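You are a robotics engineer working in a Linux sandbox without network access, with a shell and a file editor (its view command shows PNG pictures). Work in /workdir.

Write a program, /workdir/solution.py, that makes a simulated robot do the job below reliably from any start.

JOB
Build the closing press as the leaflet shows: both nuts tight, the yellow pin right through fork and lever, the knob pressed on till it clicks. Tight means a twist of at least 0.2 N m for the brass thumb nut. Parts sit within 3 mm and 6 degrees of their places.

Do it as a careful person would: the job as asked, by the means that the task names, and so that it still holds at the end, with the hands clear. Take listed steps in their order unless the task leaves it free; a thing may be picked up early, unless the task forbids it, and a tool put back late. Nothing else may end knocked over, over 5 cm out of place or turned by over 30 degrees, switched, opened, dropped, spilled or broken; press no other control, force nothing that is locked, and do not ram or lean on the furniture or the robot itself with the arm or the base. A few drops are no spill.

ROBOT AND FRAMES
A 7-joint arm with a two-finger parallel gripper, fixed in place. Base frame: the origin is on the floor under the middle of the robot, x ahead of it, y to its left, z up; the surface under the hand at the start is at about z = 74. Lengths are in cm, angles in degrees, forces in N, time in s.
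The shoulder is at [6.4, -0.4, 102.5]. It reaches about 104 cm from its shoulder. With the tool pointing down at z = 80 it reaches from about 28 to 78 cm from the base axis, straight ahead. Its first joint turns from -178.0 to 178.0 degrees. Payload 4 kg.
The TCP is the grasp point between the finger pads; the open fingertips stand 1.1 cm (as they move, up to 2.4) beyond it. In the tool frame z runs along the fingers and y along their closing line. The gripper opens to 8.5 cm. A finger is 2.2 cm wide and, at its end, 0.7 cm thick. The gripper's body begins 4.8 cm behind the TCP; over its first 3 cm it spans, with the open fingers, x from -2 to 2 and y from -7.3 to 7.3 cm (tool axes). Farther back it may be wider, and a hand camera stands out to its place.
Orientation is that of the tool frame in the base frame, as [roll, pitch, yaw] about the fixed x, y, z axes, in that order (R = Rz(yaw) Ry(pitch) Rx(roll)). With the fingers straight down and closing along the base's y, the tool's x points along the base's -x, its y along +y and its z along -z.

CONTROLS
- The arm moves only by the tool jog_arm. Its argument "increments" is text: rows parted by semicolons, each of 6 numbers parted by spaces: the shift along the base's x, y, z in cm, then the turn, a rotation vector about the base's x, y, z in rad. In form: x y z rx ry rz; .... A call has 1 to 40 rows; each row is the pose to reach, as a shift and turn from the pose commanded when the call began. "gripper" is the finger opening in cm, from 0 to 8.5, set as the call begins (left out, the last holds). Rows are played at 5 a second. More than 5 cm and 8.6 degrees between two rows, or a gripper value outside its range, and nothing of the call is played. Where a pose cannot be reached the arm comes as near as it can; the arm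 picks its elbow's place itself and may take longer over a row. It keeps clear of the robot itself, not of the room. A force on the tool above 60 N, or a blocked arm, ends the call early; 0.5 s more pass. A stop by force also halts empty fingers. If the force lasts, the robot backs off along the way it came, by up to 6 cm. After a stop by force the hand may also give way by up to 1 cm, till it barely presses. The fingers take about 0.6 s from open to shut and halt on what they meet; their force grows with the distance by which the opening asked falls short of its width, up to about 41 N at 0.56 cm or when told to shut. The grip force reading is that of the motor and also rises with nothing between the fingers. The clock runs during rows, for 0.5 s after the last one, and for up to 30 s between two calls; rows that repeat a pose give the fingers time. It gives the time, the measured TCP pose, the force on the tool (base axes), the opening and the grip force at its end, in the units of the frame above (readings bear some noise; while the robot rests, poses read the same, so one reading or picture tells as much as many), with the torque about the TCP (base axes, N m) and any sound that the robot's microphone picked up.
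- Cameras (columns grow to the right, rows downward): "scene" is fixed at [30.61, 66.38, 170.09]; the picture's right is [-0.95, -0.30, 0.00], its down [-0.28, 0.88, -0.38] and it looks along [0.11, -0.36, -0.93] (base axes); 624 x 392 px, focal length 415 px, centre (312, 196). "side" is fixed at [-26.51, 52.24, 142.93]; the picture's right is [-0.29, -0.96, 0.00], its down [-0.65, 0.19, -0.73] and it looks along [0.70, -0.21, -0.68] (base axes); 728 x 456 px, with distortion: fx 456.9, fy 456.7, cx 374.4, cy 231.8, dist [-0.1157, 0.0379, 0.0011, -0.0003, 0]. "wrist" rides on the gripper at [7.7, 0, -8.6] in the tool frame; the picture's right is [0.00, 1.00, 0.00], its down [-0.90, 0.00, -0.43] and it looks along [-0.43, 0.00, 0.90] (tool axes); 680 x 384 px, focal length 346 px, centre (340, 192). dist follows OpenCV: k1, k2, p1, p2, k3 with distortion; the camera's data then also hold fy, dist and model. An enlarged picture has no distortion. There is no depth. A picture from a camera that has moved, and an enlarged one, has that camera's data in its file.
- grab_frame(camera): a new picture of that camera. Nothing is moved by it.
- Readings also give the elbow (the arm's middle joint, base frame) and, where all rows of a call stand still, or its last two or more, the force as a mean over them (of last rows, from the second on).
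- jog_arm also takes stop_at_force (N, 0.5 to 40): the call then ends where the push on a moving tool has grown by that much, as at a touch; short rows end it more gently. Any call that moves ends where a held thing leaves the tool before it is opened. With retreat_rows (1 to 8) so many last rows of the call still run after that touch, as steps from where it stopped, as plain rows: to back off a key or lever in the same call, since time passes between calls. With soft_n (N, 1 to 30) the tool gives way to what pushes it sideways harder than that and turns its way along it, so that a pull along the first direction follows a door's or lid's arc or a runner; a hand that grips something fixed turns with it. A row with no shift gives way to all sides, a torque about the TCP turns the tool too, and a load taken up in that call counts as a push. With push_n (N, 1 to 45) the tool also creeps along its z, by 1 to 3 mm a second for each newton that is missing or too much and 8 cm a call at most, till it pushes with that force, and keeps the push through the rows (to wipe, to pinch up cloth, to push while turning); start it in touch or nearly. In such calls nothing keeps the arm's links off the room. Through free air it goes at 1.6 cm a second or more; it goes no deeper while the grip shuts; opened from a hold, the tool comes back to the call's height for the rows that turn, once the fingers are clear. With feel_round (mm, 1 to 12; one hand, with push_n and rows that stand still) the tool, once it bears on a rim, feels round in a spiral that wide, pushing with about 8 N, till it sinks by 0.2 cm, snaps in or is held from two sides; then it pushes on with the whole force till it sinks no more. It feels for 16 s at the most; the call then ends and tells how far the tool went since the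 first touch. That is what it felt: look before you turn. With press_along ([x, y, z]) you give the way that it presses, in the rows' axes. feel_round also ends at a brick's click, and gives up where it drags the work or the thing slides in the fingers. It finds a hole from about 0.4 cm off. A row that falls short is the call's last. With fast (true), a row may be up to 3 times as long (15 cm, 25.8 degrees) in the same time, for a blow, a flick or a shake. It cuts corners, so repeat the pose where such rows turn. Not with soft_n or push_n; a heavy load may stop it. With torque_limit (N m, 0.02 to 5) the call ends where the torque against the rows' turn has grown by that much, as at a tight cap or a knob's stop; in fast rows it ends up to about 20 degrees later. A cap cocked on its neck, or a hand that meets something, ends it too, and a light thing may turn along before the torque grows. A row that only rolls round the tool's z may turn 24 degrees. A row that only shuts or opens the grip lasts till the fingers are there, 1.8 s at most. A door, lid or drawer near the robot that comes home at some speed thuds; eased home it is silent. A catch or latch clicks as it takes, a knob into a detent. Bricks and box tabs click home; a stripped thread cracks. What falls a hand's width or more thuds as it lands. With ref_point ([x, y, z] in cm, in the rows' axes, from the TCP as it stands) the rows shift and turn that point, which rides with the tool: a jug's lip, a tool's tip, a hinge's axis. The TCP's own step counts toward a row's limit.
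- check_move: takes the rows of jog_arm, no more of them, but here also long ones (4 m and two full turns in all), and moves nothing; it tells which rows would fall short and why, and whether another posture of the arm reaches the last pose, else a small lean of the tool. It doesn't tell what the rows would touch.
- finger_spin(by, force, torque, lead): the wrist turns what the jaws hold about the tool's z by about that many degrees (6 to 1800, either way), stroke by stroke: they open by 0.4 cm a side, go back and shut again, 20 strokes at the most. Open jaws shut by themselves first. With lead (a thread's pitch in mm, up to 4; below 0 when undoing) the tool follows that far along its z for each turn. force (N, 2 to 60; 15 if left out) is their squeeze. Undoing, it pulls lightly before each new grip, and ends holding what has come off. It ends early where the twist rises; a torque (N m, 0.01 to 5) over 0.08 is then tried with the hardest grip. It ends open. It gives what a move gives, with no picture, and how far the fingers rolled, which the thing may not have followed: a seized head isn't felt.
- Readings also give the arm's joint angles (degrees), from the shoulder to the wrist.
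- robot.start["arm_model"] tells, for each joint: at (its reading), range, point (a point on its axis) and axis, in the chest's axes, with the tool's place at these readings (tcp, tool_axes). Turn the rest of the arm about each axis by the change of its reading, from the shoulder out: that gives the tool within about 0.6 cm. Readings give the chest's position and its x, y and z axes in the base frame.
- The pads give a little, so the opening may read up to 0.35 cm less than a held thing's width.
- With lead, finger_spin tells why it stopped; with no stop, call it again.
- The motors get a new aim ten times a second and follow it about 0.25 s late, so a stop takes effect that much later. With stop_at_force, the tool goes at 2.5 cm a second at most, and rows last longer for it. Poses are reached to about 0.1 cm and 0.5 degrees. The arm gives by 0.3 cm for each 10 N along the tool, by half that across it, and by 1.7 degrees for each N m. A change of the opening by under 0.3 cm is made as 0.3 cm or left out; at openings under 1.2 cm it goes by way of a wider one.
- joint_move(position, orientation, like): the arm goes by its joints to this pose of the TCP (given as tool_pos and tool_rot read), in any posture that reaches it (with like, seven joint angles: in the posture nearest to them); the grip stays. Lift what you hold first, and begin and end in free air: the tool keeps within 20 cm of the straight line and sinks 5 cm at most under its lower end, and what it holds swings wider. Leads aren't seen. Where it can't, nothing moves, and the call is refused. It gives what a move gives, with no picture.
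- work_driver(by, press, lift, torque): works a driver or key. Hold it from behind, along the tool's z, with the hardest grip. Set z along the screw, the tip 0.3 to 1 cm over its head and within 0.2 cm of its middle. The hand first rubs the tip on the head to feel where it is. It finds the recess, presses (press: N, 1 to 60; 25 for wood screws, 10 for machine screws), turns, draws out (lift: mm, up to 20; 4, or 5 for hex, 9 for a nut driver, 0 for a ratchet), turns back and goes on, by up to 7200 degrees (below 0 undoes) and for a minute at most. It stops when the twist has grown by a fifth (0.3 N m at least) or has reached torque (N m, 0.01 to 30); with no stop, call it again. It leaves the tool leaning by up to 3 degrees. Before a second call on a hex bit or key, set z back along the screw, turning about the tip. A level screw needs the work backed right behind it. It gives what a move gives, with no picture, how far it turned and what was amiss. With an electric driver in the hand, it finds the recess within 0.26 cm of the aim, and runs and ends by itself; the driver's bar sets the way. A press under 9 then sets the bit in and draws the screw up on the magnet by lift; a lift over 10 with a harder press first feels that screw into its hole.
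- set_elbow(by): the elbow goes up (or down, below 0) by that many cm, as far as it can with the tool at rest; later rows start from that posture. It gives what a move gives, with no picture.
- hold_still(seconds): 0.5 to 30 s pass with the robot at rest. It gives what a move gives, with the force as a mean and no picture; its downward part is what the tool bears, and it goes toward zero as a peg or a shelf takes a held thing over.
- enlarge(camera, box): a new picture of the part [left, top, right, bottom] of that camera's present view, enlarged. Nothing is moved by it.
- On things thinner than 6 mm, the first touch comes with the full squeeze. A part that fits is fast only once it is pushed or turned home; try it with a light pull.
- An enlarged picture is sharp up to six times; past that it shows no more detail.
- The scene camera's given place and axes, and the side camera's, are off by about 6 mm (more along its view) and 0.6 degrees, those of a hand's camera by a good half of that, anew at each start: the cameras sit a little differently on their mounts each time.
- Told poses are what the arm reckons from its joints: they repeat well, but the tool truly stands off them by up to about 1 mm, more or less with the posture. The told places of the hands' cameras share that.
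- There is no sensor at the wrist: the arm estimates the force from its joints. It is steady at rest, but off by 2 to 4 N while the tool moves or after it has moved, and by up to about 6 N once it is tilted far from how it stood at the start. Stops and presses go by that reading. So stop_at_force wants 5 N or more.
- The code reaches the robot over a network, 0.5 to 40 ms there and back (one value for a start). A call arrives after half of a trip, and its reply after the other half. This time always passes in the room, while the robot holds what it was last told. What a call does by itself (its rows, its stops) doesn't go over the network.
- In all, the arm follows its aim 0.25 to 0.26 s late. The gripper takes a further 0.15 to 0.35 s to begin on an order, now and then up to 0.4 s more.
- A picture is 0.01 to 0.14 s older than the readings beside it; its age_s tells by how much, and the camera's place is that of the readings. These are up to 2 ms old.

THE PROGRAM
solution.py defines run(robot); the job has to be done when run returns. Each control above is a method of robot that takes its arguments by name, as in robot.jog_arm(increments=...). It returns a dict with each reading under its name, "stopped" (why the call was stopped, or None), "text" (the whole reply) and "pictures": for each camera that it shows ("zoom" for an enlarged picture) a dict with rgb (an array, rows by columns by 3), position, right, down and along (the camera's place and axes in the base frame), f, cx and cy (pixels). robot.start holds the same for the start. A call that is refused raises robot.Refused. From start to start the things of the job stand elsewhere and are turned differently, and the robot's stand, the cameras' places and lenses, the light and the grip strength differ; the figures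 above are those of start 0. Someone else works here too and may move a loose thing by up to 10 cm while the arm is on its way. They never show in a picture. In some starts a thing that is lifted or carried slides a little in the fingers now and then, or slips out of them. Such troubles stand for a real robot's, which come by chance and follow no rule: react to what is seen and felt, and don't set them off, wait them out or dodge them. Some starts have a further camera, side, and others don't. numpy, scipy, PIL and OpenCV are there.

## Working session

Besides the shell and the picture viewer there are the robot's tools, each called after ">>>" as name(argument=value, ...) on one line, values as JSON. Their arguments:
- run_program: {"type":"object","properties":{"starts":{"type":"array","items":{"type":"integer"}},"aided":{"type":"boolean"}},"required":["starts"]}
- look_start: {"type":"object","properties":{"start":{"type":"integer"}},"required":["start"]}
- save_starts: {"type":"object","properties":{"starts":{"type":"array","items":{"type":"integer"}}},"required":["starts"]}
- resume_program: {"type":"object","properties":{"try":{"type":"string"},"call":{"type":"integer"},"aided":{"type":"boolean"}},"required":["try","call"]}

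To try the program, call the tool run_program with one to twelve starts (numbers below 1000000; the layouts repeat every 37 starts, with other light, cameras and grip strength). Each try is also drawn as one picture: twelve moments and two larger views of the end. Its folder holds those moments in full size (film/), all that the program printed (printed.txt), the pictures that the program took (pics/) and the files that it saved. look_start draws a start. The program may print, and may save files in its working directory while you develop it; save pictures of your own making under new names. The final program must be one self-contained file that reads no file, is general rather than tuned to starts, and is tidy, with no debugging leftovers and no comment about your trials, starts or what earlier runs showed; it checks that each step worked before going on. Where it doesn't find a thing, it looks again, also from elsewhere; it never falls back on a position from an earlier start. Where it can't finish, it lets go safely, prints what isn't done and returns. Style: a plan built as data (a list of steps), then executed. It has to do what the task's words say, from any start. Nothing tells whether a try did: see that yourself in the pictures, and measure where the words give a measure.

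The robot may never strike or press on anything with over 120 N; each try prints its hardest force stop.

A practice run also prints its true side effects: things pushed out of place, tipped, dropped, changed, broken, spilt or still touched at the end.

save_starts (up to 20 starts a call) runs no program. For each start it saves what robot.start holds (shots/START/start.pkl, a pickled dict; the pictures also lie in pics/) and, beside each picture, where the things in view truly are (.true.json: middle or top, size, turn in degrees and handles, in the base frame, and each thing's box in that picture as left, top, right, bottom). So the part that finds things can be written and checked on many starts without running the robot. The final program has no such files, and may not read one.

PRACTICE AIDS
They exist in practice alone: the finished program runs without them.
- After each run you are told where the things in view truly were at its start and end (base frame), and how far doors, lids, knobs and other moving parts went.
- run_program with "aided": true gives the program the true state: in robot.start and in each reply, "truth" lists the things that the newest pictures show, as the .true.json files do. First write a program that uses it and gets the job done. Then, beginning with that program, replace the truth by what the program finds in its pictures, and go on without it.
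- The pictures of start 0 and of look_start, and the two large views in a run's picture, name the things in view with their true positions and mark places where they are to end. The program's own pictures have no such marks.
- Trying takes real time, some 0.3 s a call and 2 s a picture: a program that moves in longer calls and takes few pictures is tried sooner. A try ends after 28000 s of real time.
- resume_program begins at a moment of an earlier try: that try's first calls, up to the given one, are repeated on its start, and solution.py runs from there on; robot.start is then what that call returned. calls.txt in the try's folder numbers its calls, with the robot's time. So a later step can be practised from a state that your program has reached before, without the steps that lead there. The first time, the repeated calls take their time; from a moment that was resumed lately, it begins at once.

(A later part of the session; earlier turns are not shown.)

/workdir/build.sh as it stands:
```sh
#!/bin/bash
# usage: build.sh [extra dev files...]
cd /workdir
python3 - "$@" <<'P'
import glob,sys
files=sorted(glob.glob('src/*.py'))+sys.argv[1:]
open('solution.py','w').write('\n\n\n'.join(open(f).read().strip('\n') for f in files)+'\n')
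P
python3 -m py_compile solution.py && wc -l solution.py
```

```bash
cd /workdir && sed -n 1,45p runs/059*/log.txt | cut -c1-230
```

```text
STEP 9 right thumb nut call 585
 fit0 measure thumb nut score 0.03 n264 d[ 0.01  0.07 -0.  ] r[0. 0. 0.] truth-fit [ 5.01 -1.53  1.5 ] tilt 180 yaw -74.0
 fit1 measure thumb nut score 0.01 n266 d[-0.06  0.21 -0.02] r[-1.1 -0.3  0. ] truth-fit [ 5.09 -1.67  1.52] tilt 180 yaw -74.0
 fit2 measure thumb nut score 0.94 n311 d[-0.    0.    0.01] r[0. 0. 0.] truth-fit [ 0.08  0.07 -0.08] tilt 180 yaw -74.0
 fit3 measure thumb nut score 0.94 n346 d[-0.01  0.    0.04] r[-1.5  0.4  0. ] truth-fit [ 0.09  0.07 -0.12] tilt 180 yaw -74.0
 fit4 measure thumb nut score 0.94 n311 d[-0.    0.    0.01] r[0. 0. 0.] truth-fit [ 0.08  0.07 -0.09] tilt 180 yaw -74.0
 fit5 measure thumb nut score 0.94 n346 d[-0.01  0.    0.04] r[-1.5  0.5  0. ] truth-fit [ 0.09  0.07 -0.12] tilt 180 yaw -74.0
FOUND thumb nut [-7. -3.  2.] 180 truth-fit [ 0.08  0.07 -0.08] tilt 180 yaw -74.0
 no grip fetch thumb nut
 no grip shift thumb nut
DRAG thumb nut [-5.2 -3.   0. ]
 fit6 hover thumb nut score 0.00 n0 d[0. 0. 0.] r[0. 0. 0.] truth-fit [ 0.08  0.07 -0.08] tilt 180 yaw -74.0
 fit7 hover thumb nut score 0.00 n0 d[0. 0. 0.] r[0. 0. 0.] truth-fit [ 0.08  0.07 -0.08] tilt 180 yaw -74.0
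  #594 t1409  hover<drag<shift  p[34.67, 45.68, 81.42] F[0.0, 0.4, 0.4] w0.0 q3=16 q7=-37  
  #595 t1412  drag<shift<fetch {'stop_at_force': 7} p[34.66, 45.72, 79.52] F[-1.6, 0.2, 1.4] w0.0 q3=16 q7=-37 stopped in row 12: touch 
  #596 t1413  drag<shift<fetch  p[34.64, 45.73, 79.47] F[-1.6, 0.0, 6.1] w0.0 q3=16 q7=-37  
  #597 t1419  drag<shift<fetch {'stop_at_force': 12} p[29.44, 42.69, 79.14] F[-0.3, 0.5, 0.0] w0.0 q3=20 q7=-41  
  #598 t1420  let_go<drag<shift  p[29.38, 42.65, 81.61] F[-0.5, -0.2, -1.0] w0.0 q3=20 q7=-41  
 fit8 measure thumb nut score 0.01 n367 d[0.04 0.01 0.  ] r[0. 0. 0.] truth-fit [ 5.26  2.93 -0.09] tilt 180 yaw -74.0
 fit9 measure thumb nut score 0.02 n367 d[-0.11  0.1  -0.01] r[-0.2 -0.1  0. ] truth-fit [ 5.4   2.84 -0.07] tilt 180 yaw -74.0
 fit10 measure thumb nut score 0.90 n295 d[ 0.    0.   -0.02] r[0. 0. 0.] truth-fit [ 0.04 -0.02 -0.01] tilt 180 yaw -74.0
 fit11 measure thumb nut score 0.90 n330 d[-0.   -0.    0.01] r[-2.4  1.5 -0. ] truth-fit [ 0.04 -0.02 -0.04] tilt 180 yaw -74.0
 fit12 measure thumb nut score 0.90 n295 d[ 0.    0.   -0.02] r[0. 0. 0.] truth-fit [ 0.04 -0.02 -0.01] tilt 180 yaw -74.0
 fit13 measure thumb nut score 0.89 n328 d[-0.   -0.    0.01] r[-2.3  1.6 -0. ] truth-fit [ 0.04 -0.02 -0.04] tilt 180 yaw -74.0
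 fit14 measure thumb nut score 0.93 n234 d[ 0.01  0.04 -0.06] r[0. 0. 0.] truth-fit [ 0.03 -0.06  0.05] tilt 180 yaw -74.0
 fit15 measure thumb nut score 0.94 n234 d[ 0.02  0.02 -0.12] r[-1.4 -0.9 -0. ] truth-fit [ 0.02 -0.04  0.11] tilt 180 yaw -74.0
 fit16 measure thumb nut score 0.93 n234 d[ 0.   -0.   -0.05] r[0. 0. 0.] truth-fit [ 0.03 -0.06  0.07] tilt 180 yaw -74.0
 fit17 measure thumb nut score 0.92 n234 d[ 0.01 -0.02 -0.09] r[-1.8 -0.7  0. ] truth-fit [ 0.02 -0.04  0.11] tilt 180 yaw -74.0
 fit18 measure thumb nut score 0.92 n237 d[ 0.   -0.   -0.04] r[0. 0. 0.] truth-fit [ 0.03 -0.06  0.06] tilt 180 yaw -74.0
 fit19 measure thumb nut score 0.91 n233 d[ 0.01 -0.02 -0.08] r[-1.8 -0.5 -0. ] truth-fit [ 0.02 -0.04  0.1 ] tilt 180 yaw -74.0
FOUND thumb nut [-7. -3.  2.] 180 truth-fit [ 0.03 -0.06  0.05] tilt 180 yaw -74.0
 no grip fetch thumb nut
 no grip shift thumb nut
DRAG thumb nut [-5.2 -3.   0. ]
 fit20 hover thumb nut score 0.00 n0 d[ 0. -0.  0.] r[0. 0. 0.] truth-fit [ 0.03 -0.06  0.05] tilt 180 yaw -74.0
 fit21 hover thumb nut score 0.00 n0 d[ 0. -0.  0.] r[0. 0. 0.] truth-fit [ 0.03 -0.06  0.05] tilt 180 yaw -74.0
  #614 t1470  hover<drag<shift  p[34.7, 45.71, 81.32] F[0.2, 1.1, -0.1] w0.0 q3=13 q7=-42  
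  #615 t1473  drag<shift<fetch {'stop_at_force': 7} p[34.66, 45.73, 79.52] F[0.4, -0.5, 0.4] w0.0 q3=13 q7=-42 stopped in row 12: touch 
  #616 t1474  drag<shift<fetch  p[34.7, 45.75, 79.49] F[-0.7, 0.2, 7.0] w0.0 q3=13 q7=-42  
  #617 t1479  drag<shift<fetch {'stop_at_force': 12} p[29.48, 42.68, 79.13] F[-1.0, 0.2, 0.0] w0.0 q3=17 q7=-46  
  #618 t1480  let_go<drag<shift  p[29.5, 42.69, 81.65] F[0.1, -0.2, -0.1] w0.0 q3=17 q7=-46  
 fit22 measure thumb nut score 0.02 n369 d[ 0.08  0.   -0.  ] r[0. 0. 0.] truth-fit [5.18 2.95 0.05] tilt 180 yaw -74.0
 fit23 measure thumb nut score 0.02 n368 d[ 0.1   0.   -0.02] r[-0.3  0.2  0. ] truth-fit [5.16 2.95 0.06] tilt 180 yaw -74.0
 fit24 measure thumb nut score 0.91 n286 d[ 0.01  0.   -0.05] r[0. 0. 0.] truth-fit [-0.02 -0.03  0.07] tilt 180 yaw -74.0
 fit25 measure thumb nut score 0.91 n282 d[ 0.01 -0.01 -0.07] r[-2.6  0.8 -0. ] truth-fit [-0.03 -0.02  0.09] tilt 180 yaw -74.0
```

```bash
cd /workdir && cat src/10_geom.py src/20_models.py src/35_spot.py
```

```text
"""Builds the closing press.

Every part is a small solid model whose outline is fitted to pictures of the hand's camera: on the table, in the
fingers and in its seat. PLAN, at the end, lists the steps. Lengths are in cm, angles in degrees, forces in N.
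"""
import contextlib
import itertools
from collections import namedtuple

import cv2
import numpy as np
from scipy import ndimage
from scipy.spatial import KDTree
from scipy.spatial.transform import Rotation

# ---------------------------------------------------------------- poses

X, Y, Z = np.eye(3)


def pose(at=(0, 0, 0), turn=(0, 0, 0)):
    """4x4 pose from a place (cm) and a rotation vector (degrees)."""
    m = np.eye(4)
    m[:3, :3] = Rotation.from_rotvec(np.array(turn, float), degrees=True).as_matrix()
    m[:3, 3] = at
    return m


def inv(m):
    out = np.eye(4)
    out[:3, :3] = m[:3, :3].T
    out[:3, 3] = -m[:3, :3].T @ m[:3, 3]
    return out


def apply(m, points):
    return np.asarray(points, float) @ m[:3, :3].T + m[:3, 3]


def shifted(m, by):
    return pose(by) @ m


def turn_of(m):
    return Rotation.from_matrix(m[:3, :3]).as_rotvec(degrees=True)


def turned(m, turn, about=None):
    """The pose turned by a rotation vector (degrees) about its own origin, or about a point."""
    about = m[:3, 3] if about is None else np.asarray(about, float)
    return pose(about, turn) @ pose(-about) @ m


def blend(a, b, share):
    return shifted(turned(a, share * turn_of(b @ inv(a))), share * (b - a)[:3, 3])


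def gap(a, b):
    """Distance (cm) and angle (degrees) between two poses."""
    return np.linalg.norm((a - b)[:3, 3]), np.linalg.norm(turn_of(a @ inv(b)))


def yaw_of(m):
    return np.degrees(np.arctan2(m[1, 0], m[0, 0]))


def on_end(m):
    """Whether the pose's z points about straight up or down."""
    return abs(m[2, 2]) > 0.95


def wrap(angle, period=360):
    return (angle + period / 2) % period - period / 2


def unit(v):
    return v / (np.linalg.norm(v, axis=-1, keepdims=True) + 1e-12)


def angle_between(a, b):
    return np.degrees(np.arccos(np.clip(unit(a) @ unit(b), -1, 1)))


# ---------------------------------------------------------------- shapes

class Solid:
    """A convex piece of a shape: what lies behind all `faces` and within `radius` of `mid` over the `curved` axes.

    A hole only adds its rims to the outline; a solid that is not drawn only hides and obstructs;
    one without rims runs smoothly into its neighbours; `coils` show as rings from the side.
    `error` is how far (cm) the real edges may lie off.
    """

    def __init__(self, corners, faces, lines=(), curved=(), colour=None,
                 hole=False, drawn=True, rims=True, coils=0, error=0.02):
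        corners = np.array(corners, float)
        self.mid, self.half = (corners.max(0) + corners.min(0)) / 2, np.ptp(corners, axis=0) / 2
        self.faces = np.array(faces, float).reshape(-1, 3)
        self.levels = (corners @ self.faces.T).max(0)
        self.lines, self.curved = list(lines), list(curved)
        self.radius = self.half[self.curved[0]] if curved else 0.0
        self.colour, self.hole, self.drawn = colour, hole, drawn
        self.rims, self.coils, self.error = rims, coils, error

    def distance(self, points):
        q = points @ self.faces.T - self.levels
        if self.curved:
            q = np.c_[q, np.linalg.norm((points - self.mid)[:, self.curved], axis=1) - self.radius]
        return q.max(1)

    def skin(self, step=0.4):
        """Points spread over the surface."""
        steps = [np.linspace(-h, h, int(2 * h / step) + 2) for h in self.half]
        points = np.stack(np.meshgrid(*steps), -1).reshape(-1, 3)
        if self.curved:
            out = np.linalg.norm(points[:, self.curved], axis=1, keepdims=True)
            points[:, self.curved] *= self.radius / np.maximum(out, self.radius)
        return self.mid + points[np.abs(self.distance(self.mid + points)) < 0.05]

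    def entry(self, eye, rays, grow=0.0):
        """Where along each ray from the eye the solid begins (inf for a miss)."""
        rate = rays @ self.faces.T + 1e-12
        cut = (self.levels + grow - self.faces @ eye) / rate
        near = np.where(rate < 0, cut, 0).max(1, initial=0)
        far = np.where(rate > 0, cut, np.inf).min(1, initial=np.inf)
        if self.curved:
            d, c = rays[:, self.curved], (eye - self.mid)[self.curved]
            a, b = (d * d).sum(1) + 1e-12, d @ c
            disc = b * b - a * (c @ c - (self.radius + grow) ** 2)
            root = np.sqrt(np.maximum(disc, 0))
            near = np.maximum(near, (-b - root) / a)
            far = np.where(disc > 0, np.minimum(far, (-b + root) / a), -1)
        return np.where(near < far, near, np.inf)

    def outline(self, eye, step):
        """Points and directions of the edges, with the contours that a curved face shows to the eye."""
        def shares(length):
            n = max(1, int(length / step))
            return (np.arange(n)[:, None] + 0.5) / n

        def line(a, b):
            t = shares(np.linalg.norm(b - a))
            return a + t * (b - a), np.tile(unit(b - a), (len(t), 1))

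        def ring(centre, a, b, radius):
            t = 2 * np.pi * shares(max(2 * np.pi * radius, 12 * step))
            return centre + radius * (np.cos(t) * a + np.sin(t) * b), np.cos(t) * b - np.sin(t) * a

        out = [line(a, b) for a, b in self.lines]
        if self.curved:
            axes = np.eye(3)[self.curved]
            to_eye = (eye - self.mid) @ axes.T @ axes
            sine = min(self.radius / (np.linalg.norm(to_eye) + 1e-9), 1)
            centre = self.mid + unit(to_eye) * self.radius * sine
            radius = self.radius * np.sqrt(1 - sine ** 2)
            if len(axes) == 2:
                length = self.faces[0] * self.half
                side = radius * unit(np.cross(length, to_eye))
                for s in (-1, 1):
                    if self.rims:
                        out.append(ring(self.mid + s * length, *axes, self.radius))
                    if not self.hole and sine < 1:
                        out.append(line(centre + s * side - length, centre + s * side + length))
                if abs(unit(eye - self.mid) @ self.faces[0]) < 0.45:
                    out += [ring(self.mid + s * length, *axes, self.radius)
                            for s in np.linspace(-1, 1, self.coils + 2)[1:-1]]
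            else:
                a = unit(np.cross(to_eye, [0.6, 0.8, 0]))
                out.append(ring(centre, a, unit(np.cross(to_eye, a)), radius))
        return np.hstack([np.zeros((2, 0, 3)), *out])


def span_of(value):
    """A single number stands for the span from minus it to plus it."""
    return (-value, value) if np.isscalar(value) else tuple(sorted(value))


def prism(polygon, span, colour=None, axis=2, **kw):
    """A convex polygon over the other two axes, drawn out along `axis`."""
    along = np.eye(3)[axis]
    ring = np.insert(np.array(polygon, float), axis, 0, axis=1)
    sides = unit(np.cross(np.roll(ring, -1, 0) - ring, along))
    sides *= np.sign(((ring - ring.mean(0)) * sides).sum(1, keepdims=True))
    low, high = (ring + s * along for s in span_of(span))
    lines = [*zip(low, np.roll(low, -1, 0)), *zip(high, np.roll(high, -1, 0)), *zip(low, high)]
    return Solid([*low, *high], [along, -along, *sides], lines, colour=colour, **kw)


def box(x, y, z, colour=None, **kw):
    (x0, x1), (y0, y1) = span_of(x), span_of(y)
    return prism([(x0, y0), (x1, y0), (x1, y1), (x0, y1)], z, colour, **kw)


def drum(radius, span, colour=None, at=(0, 0), axis=2, **kw):
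    along = np.eye(3)[axis]
    corners = [np.insert(np.add(at, s * radius), axis, end) for s, end in zip((-1.0, 1.0), span_of(span))]
    return Solid(corners, [along, -along], curved=[i for i in range(3) if i != axis], colour=colour, **kw)


def bevelled(radius, span, colour=None, bevel=0.06, **kw):
    low, high = span
    return [drum(radius, (low + bevel, high - bevel), colour, **kw), drum(radius - bevel, span, colour, **kw)]


def ball(radius, at, colour=None):
    return Solid([np.add(at, -radius), np.add(at, radius)], [], curved=(0, 1, 2), colour=colour)


class Body(namedtuple('Body', 'solids pose')):
    """A shape (a list of solids) at a pose."""

    def distance(self, points):
        local = apply(inv(self.pose), points)
        return np.min([s.distance(local) for s in self.solids if not s.hole], axis=0)

    def skin(self):
        return apply(self.pose, np.vstack([s.skin() for s in self.solids if not s.hole]))

    def hides(self, eye, points, grow):
        back = inv(self.pose)
        eye, points = apply(back, eye), apply(back, points)
        return np.min([s.entry(eye, points - eye, grow) for s in self.solids if not s.hole], axis=0) < 1

    def outline(self, eye, step):
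        """The edge points (own frame) that the body itself leaves in sight, and their directions."""
        local_eye = apply(inv(self.pose), eye)
        points, tangents = [], []
        for solid in (s for s in self.solids if s.drawn):
            p, t = solid.outline(local_eye, step)
            keep = np.ones(len(p), bool)
            for other in self.solids:
                if other is not solid and not solid.hole and not other.hole:
                    keep &= other.distance(p) > 0.004
            points.append(p[keep])
            tangents.append(t[keep])
        points, tangents = np.vstack(points), np.vstack(tangents)
        seen = ~self.hides(eye, apply(self.pose, points), -0.012)
        return points[seen], tangents[seen]


# ---------------------------------------------------------------- the hand

WRIST_CAMERA = np.array([[0, -0.9026, -0.4305, 7.68], [1, 0, 0, 0], [0, -0.4305, 0.9026, -8.55], [0, 0, 0, 1]])
PICTURE, FOCAL = np.array([680, 384]), 346
WIDE_OPEN = 8.5
PAD_POINT = 0.8  # a part is held this far behind the fingertips


def fingertip(opening):
    """How far the fingertips stand beyond the TCP."""
    return 2.39 - 0.985 * (5.715 - np.sqrt(5.715 ** 2 - (opening / 2 - 0.55) ** 2))


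def pads(opening):
    tip, corner, solids = fingertip(opening), 0.52, []
    for side in (-1, 1):
        y = (side * (opening / 2 + 0.018), side * (opening / 2 + 0.678))
        solids += [box(1.1, y, (tip - 3.75, tip - corner)), box(1.1 - corner, y, (tip - corner, tip))]
        solids += [drum(corner, y, at=(s * (1.1 - corner), tip - corner), axis=1) for s in (-1, 1)]
    return solids


def hand_blocks(shut, opening):
    """The room that the hand takes between two openings: spans of x, |y| and z in the tool frame."""
    tip, inner, outer = fingertip(shut), shut / 2, opening / 2
    return np.array([
        [(-0.8, 0.8), (inner, outer + 0.7), (tip - 3.75, tip)],
        [(-1.1, 1.1), (inner, outer + 0.7), (tip - 3.75, tip - 0.3)],
        [(-0.7, 0.7), (inner, outer + 1.3), (tip - 4, tip - 0.5)],
        [(-1.9, 1.9), (inner, outer + 2.9), (-5, tip - 3.75)],
        [(-2, 2), (-1, outer + 3.2), (-6.3, -4.8)],
        [(-2, 2), (-1, 5.6 + 0.4 * outer), (-10, -6.3)],
        [(-3.75, 3.75), (-1, 3.75), (-14, -8.3)],
        [(-5.5, -3.2), (-1, 1.6), (-12, -8.3)],
        [(6.7, 9.4), (-1, 1.4), (-13.5, -8.2)],
        [(-4.7, 7.6), (-1, 4.7), (-35, -13.5)]])


# ---------------------------------------------------------------- the kit

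PLATE, SHOULDER, POST_TOP, POST_X = 1.6, 9.45, 12.68, 5.5
KNOB_RADIUS, KNOB_FLAT = 1.4, 1.15  # the knob is a ball, cut flat that far from its middle and bored there
SIDES = (-1, 1)


def slab(x, y, z, corner, colour):
    """A bar with its upright edges chamfered."""
    (x0, x1), (y0, y1) = span_of(x), span_of(y)
    return prism([(x0, y0 + corner), (x0 + corner, y0), (x1 - corner, y0), (x1, y0 + corner),
                  (x1, y1 - corner), (x1 - corner, y1), (x0 + corner, y1), (x0, y1 - corner)], z, colour)


class Part:
    """A part of the kit, drawn upright with its foot at z = 0.

    fold: how often the shape repeats in a turn about its z (0: it is round); flip: its height, if either end may be up.
    holds: where it can be gripped, the best first: the point between the pads, the closing axis and the width there.
    turns: the ways in which it can lie on the table, the usual one first.
    tips: slanted ways to set it down, on the way to a better one.
    handle: a hold that is too weak to carry it, but serves to roll it upright.
    """

    def __init__(self, name, solids, fold, holds=(), turns=(0 * Z,), tips=(), flip=None, handle=None):
        self.name, self.solids, self.fold, self.flip = name, solids, fold, flip
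        self.holds, self.handle = holds, handle
        self.skin = np.vstack([solid.skin() for solid in solids if not solid.hole])
        self.middle = (self.skin.min(0) + self.skin.max(0)) / 2
        self.rests = [self.resting(pose(turn=turn)) if turn.any() else pose() for turn in turns]
        self.tips = [self.resting(pose(turn=turn)) for turn in tips]

    def resting(self, turn):
        return shifted(turn, -apply(turn, self.middle) * (X + Y) - apply(turn, self.skin)[:, 2].min() * Z)


BASE = Part('base', [
    box(7.8, 4.51, (0, PLATE), 'steel'),
    box(2.3, 1.6, (PLATE - 0.6, PLATE), hole=True, drawn=False),
    *(solid for s in SIDES for solid in (
        box((7.8 * s, 10 * s), 1.2, (0, 0.6), 'steel'),
        drum(0.59, (PLATE, SHOULDER), at=(POST_X * s, 0)),
        drum(0.4, (SHOULDER, POST_TOP - 0.15), at=(POST_X * s, 0), drawn=False),
        drum(0.29, (POST_TOP - 0.15, POST_TOP), at=(POST_X * s, 0))))],
    2)
DIE = Part('die', [
    box(2.2, 1.5, (0, 2.2), 'brass'), box(1.25, 0.43, (1.7, 2.2), hole=True)],
    2, [((0, 0, 2), Y, 3), ((0, 0, 2), X, 4.4), ((0, 0, 1.1), Y, 3), ((0, 0, 1.1), X, 4.4)],
    [0 * Z, 90 * X, 90 * Y, 180 * X], [40 * X, 45 * Y, 115 * X])
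SPRING = Part('spring', [
    drum(0.87, (0.25, 4.2), 'grey', coils=12, error=0.12), drum(0.69, (0.25, 4.2), hole=True)],
    0, [((0, 0, 3.7), Y, 1.76), ((0, 0, 2.5), Y, 1.76)], [0 * Z, 90 * Y], flip=4.45)
RAM = Part('ram bar', [
    slab(7, 1.5, (0, 1.4), 0.2, 'steel'), drum(0.6, (0, 1.4), hole=True),
    *(drum(0.72, (0, 1.4), at=(POST_X * s, 0), hole=True) for s in SIDES)],
    2, [*(((x, 0, 1), Y, 3) for x in (0, -2, 2)), *(((0, s, 0.7), Z, 1.4) for s in SIDES)],
    [0 * Z, 90 * X], [45 * X, 57 * X], flip=1.4)
PUNCH = Part('punch', [
    drum(0.5, (0.05, 2.8), 'black'), drum(1.0, (2.8, 3.73), 'black'), drum(0.93, (3.7, 3.8), 'black')],
    0, [((0, 0, 3.55), Y, 2), ((0, 0, 2.8), Y, 2), ((0, 0, 1.3), Y, 1), ((0, 0, 0.5), Y, 1), ((0, 0, 1.9), Z, 3.8)],
    [0 * Z, 80 * Y, 180 * Y], [120 * Y])
SPACER = Part('spacer', [
    *bevelled(1.3, (0, 2.1), 'red', 0.04), drum(0.745, (0, 2.1), hole=True)],
    0, [((0, 0, 1.3), Y, 2.6), ((0, 0, 2), Y, 2.6), ((0, 0, 1.05), Z, 2.1)], [0 * Z, 90 * Y], flip=2.1)
BRIDGE = Part('bridge', [
    slab(7, (-2.1, 1.5), (0, 1.4), 0.2, 'blue'), box(1.5, (1.5, 5.6), (0, 1.4), 'blue'),
    box((-1.5, -0.655), (2.7, 5.6), (1.4, 5), 'blue'), box((0.655, 1.4), (2.7, 5.6), (1.4, 5), 'blue'),
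    box(0.655, (5.05, 5.6), (1.4, 4.6), 'blue'), box(0.655, (3.8, 5.05), (1.4, 2.8), 'blue', drawn=False),
    drum(0.5, (0.9, 1.4), at=(4, 3.8), axis=0, hole=True),
    drum(0.73, (0, 1.4), hole=True), *(drum(0.53, (0, 1.4), at=(POST_X * s, 0), hole=True) for s in SIDES)],
    1, [((-0.05, 3.9, 3), X, 2.9), *(((3 * s, -0.3, 1), Y, 3.6) for s in SIDES)],
    [0 * Z, 143 * X, 90 * X, -90 * X], [45 * X])
NUT = Part('thumb nut', [
    drum(1.31, (0.5, 1.5), 'brass'), drum(0.8, (0, 0.5), 'brass'), drum(0.425, (0, 1.5), hole=True)],
    0, [((0, 0, 1.25), Y, 2.65), ((0, 0, 1.7), Y, 2.65), ((0, 0, 0.75), Z, 1.5)],
    [0 * Z, 45 * Y, 90 * Y, 180 * Y])
ROD = Part('push rod', [
    drum(0.597, (0.11, 3.79), 'steel'), drum(0.51, (0, 3.9), 'steel')],
    0, [((0, 0, 3.5), Y, 1.2), ((0, 0, 2), Y, 1.2), ((0, 0, 1.95), Z, 3.9)], [0 * Z, 90 * Y], flip=3.9)
LEVER = Part('lever', [
    prism([(-5.42, 0), (0.6, 0), (1, 0.4), (1, 1.6), (0.6, 2), (-4.62, 2), (-5.42, 1.5)], 0.6, 'steel', axis=0),
    drum(0.29, (-10.3, -5.42), at=(0, 1.05), axis=1), drum(0.69, (0.63, 1.4), 'steel', at=(0, -10.85)),
    drum(0.31, (1.4, 2.7), at=(0, -10.85)), drum(0.55, 0.6, at=(0, 1), axis=0, hole=True)],
    1, [*(((0, y, 1.15), X, 1.2) for y in (-3.4, -4.6, -1.8)), ((0, -3.2, 1), Z, 2)],
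    [0 * Z, 90 * Y, -90 * Y], handle=((0, -10.85, 2.55), Y, 0.62))
PIN = Part('pin', [
    *bevelled(0.7, (2.6, 3.8), 'brass'), drum(0.395, (0.4, 2.6), rims=False), drum(0.2, (-0.02, 0))],
    0, [*(((0, 0, z), Y, 1.4) for z in (4.05, 3.2, 2.3)), ((0, 0, 1.3), Y, 0.8), ((0, 0, 1.9), Z, 3.8)],
    [83 * Y, 115 * Y, 180 * Y])
KNOB = Part('knob', [
    ball(KNOB_RADIUS, (0, 0, 1.1), 'black')],
    0, [((0, 0, 1.25), Y, 2.78)], tips=[77 * Y, 112 * Y, 137 * Y])
RACK = Part('rack', [
    slab(2.02, (-6.2, 2.06), (0, 2.3), 0.15, 'wood'), box(2.02, (2.06, 6.24), (0, 0.45), 'wood'),
    box((-1.81, 0.23), (3.43, 5.88), (0.45, 1.77), 'wood'),
    drum(0.54, (0, 2.3), at=(0, -4.18), hole=True), drum(0.64, (0, 2.3), hole=True)],
    1)
PLAINEST_FIRST = [BRIDGE, RACK, RAM, DIE, SPACER, NUT, KNOB, LEVER, PIN, PUNCH, ROD, SPRING]
class Plan:
    """The views laid flat over a patch of the table, on any level, to look for a shape from above."""

    def __init__(self, views, frame, half, cell, on_mat=True):
        self.views, self.cell, self.on_mat = views, cell, on_mat
        self.size = tuple(int(2 * h / cell) for h in half[:2])
        self.corner = frame @ pose([-half[0], -half[1], 0])
        self._maps = {}

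    def flat(self, view, image, level):
        """The image as it falls on that level, and where it does."""
        to_camera = inv(view.pose) @ self.corner @ pose(level * Z)
        lens = np.array([[view.f, 0, view.centre[0]], [0, view.f, view.centre[1]], [0, 0, 1]])
        warp = lens @ (to_camera[:3, [0, 1, 3]] * [self.cell, self.cell, 1])
        inside = np.pad(np.ones(view.size[::-1] - 8, np.float32), 4)
        return [cv2.warpPerspective(i, warp, self.size, flags=cv2.WARP_INVERSE_MAP | cv2.INTER_LINEAR)
                for i in (image, inside)]

    def layer(self, kind, level):
        """The mean over the views of a colour's mask or, for 'edges', of the edges' doubled angles (cosine, sine)."""
        if (kind, level) not in self._maps:
            total, count = 0, 0.25
            for view in self.views:
                if kind == 'edges':
                    image, seen = self.flat(view, view.soft(), level)
                    gx, gy = (cv2.Sobel(image, cv2.CV_32F, *d) for d in ((1, 0), (0, 1)))
                    image = np.array([np.einsum('ijk,ijk->ij', *pair) for pair in ((gx - gy, gx + gy), (2 * gx, gy))])
                    image /= np.hypot(*image) + 2.5
                else:
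                    image, seen = self.flat(view, view.mask(kind)[..., None].astype(np.float32), level)
                total, count = total + seen * image.reshape(-1, *seen.shape), count + seen
            self._maps[kind, level] = [cv2.GaussianBlur(m, (0, 0), 0.8) for m in total / count]
        return self._maps[kind, level]

    def agreement(self, kind, points, weights):
        """For each cell, the weighted sum over a layer at these points round it."""
        half = int(np.abs(points[:, :2]).max() / self.cell) + 2
        columns, rows = np.rint(points[:, :2] / self.cell).astype(int).T + half
        levels, total = np.round(points[:, 2] * 2) / 2, 0
        for level in np.unique(levels):
            on = levels == level
            if on.mean() > 0.15:
                for found, wanted in zip(self.layer(kind, level), weights):
                    kernel = np.zeros((2 * half + 1, 2 * half + 1), np.float32)
                    np.add.at(kernel, (rows[on], columns[on]), wanted[on])
                    total = total + cv2.filter2D(found, -1, kernel, borderType=cv2.BORDER_CONSTANT)
        return total

    def spot(self, part, rest, most):
        """The poses at which the part, lying that way, best meets edges and, once the light is known, its colours."""
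        body = Body(part.solids, rest)
        points, tangents = body.outline(apply(rest, part.middle) + 30 * Z, 0.15)
        points, tangents = apply(rest, points), tangents @ rest[:3, :3].T
        points, tangents = (a[np.abs(tangents[:, 2]) < 0.5] for a in (points, tangents))
        radius = np.linalg.norm(points[:, :2], axis=1).max()
        fold = part.fold if on_end(rest) else 1
        patches = [] if self.views[0].grey is None else list(top_side(body))
        area = sum(len(patch) for _, patch in patches)
        scores, best_yaw = np.zeros((2, *self.size[::-1]), np.float32)
        for yaw in np.arange(0, 360 / fold, max(4, 14 / radius)) if fold else [0]:
            turn = pose(turn=yaw * Z)
            doubled = 2 * np.arctan2(*apply(turn, tangents)[:, 1::-1].T) + np.pi
            score = self.agreement('edges', apply(turn, points), np.array([np.cos(doubled), np.sin(doubled)]))
            if patches:
                score *= 0.3 + sum(self.agreement(colour, apply(turn, patch), np.ones((1, len(patch))))
                                   for colour, patch in patches) / area
            best_yaw[score > scores] = yaw
            scores = np.maximum(scores, score)
        scores /= len(points)
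        if patches and self.on_mat:
            scores *= np.minimum(cv2.blur(self.layer('mat', 0)[0], (int((2 * radius + 3) / self.cell),) * 2) / 0.25, 1)
        rows, columns = np.nonzero((scores == cv2.dilate(scores, np.ones((15, 15)))) & (scores > 0.1))
        peaks = sorted(zip(rows, columns), key=lambda at: -scores[at])[:most]
        return [(self.corner @ pose([c * self.cell, r * self.cell, 0], best_yaw[r, c] * Z) @ rest, scores[r, c])
                for r, c in peaks]
```

```bash
cd /workdir && ./build.sh && python3 - <<'P'
import ast,re,collections
s=open('solution.py').read(); t=ast.parse(s)
names=collections.Counter(re.findall(r'[A-Za-z_]\w*',s))
for n in ast.walk(t):
    if isinstance(n,(ast.FunctionDef,ast.ClassDef)) and names[n.name]<2 and n.name not in('run',): print('unused def',n.name)
    if isinstance(n,ast.Name) and isinstance(n.ctx,ast.Store) and names[n.id]<2: print('unused var',n.id,n.lineno)
    if isinstance(n,ast.arg) and names[n.arg]<2: print('unused arg',n.arg,n.lineno)
P
grep -n "open(\|print(\|truth" solution.py; awk 'length>120' solution.py; wc solution.py
```

```text
1914 solution.py
1910:        print(f'Stopped: {reason}. Not done:', ', '.join(step.name for step in builder.steps_left))
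 1914 12172 95616 solution.py
```

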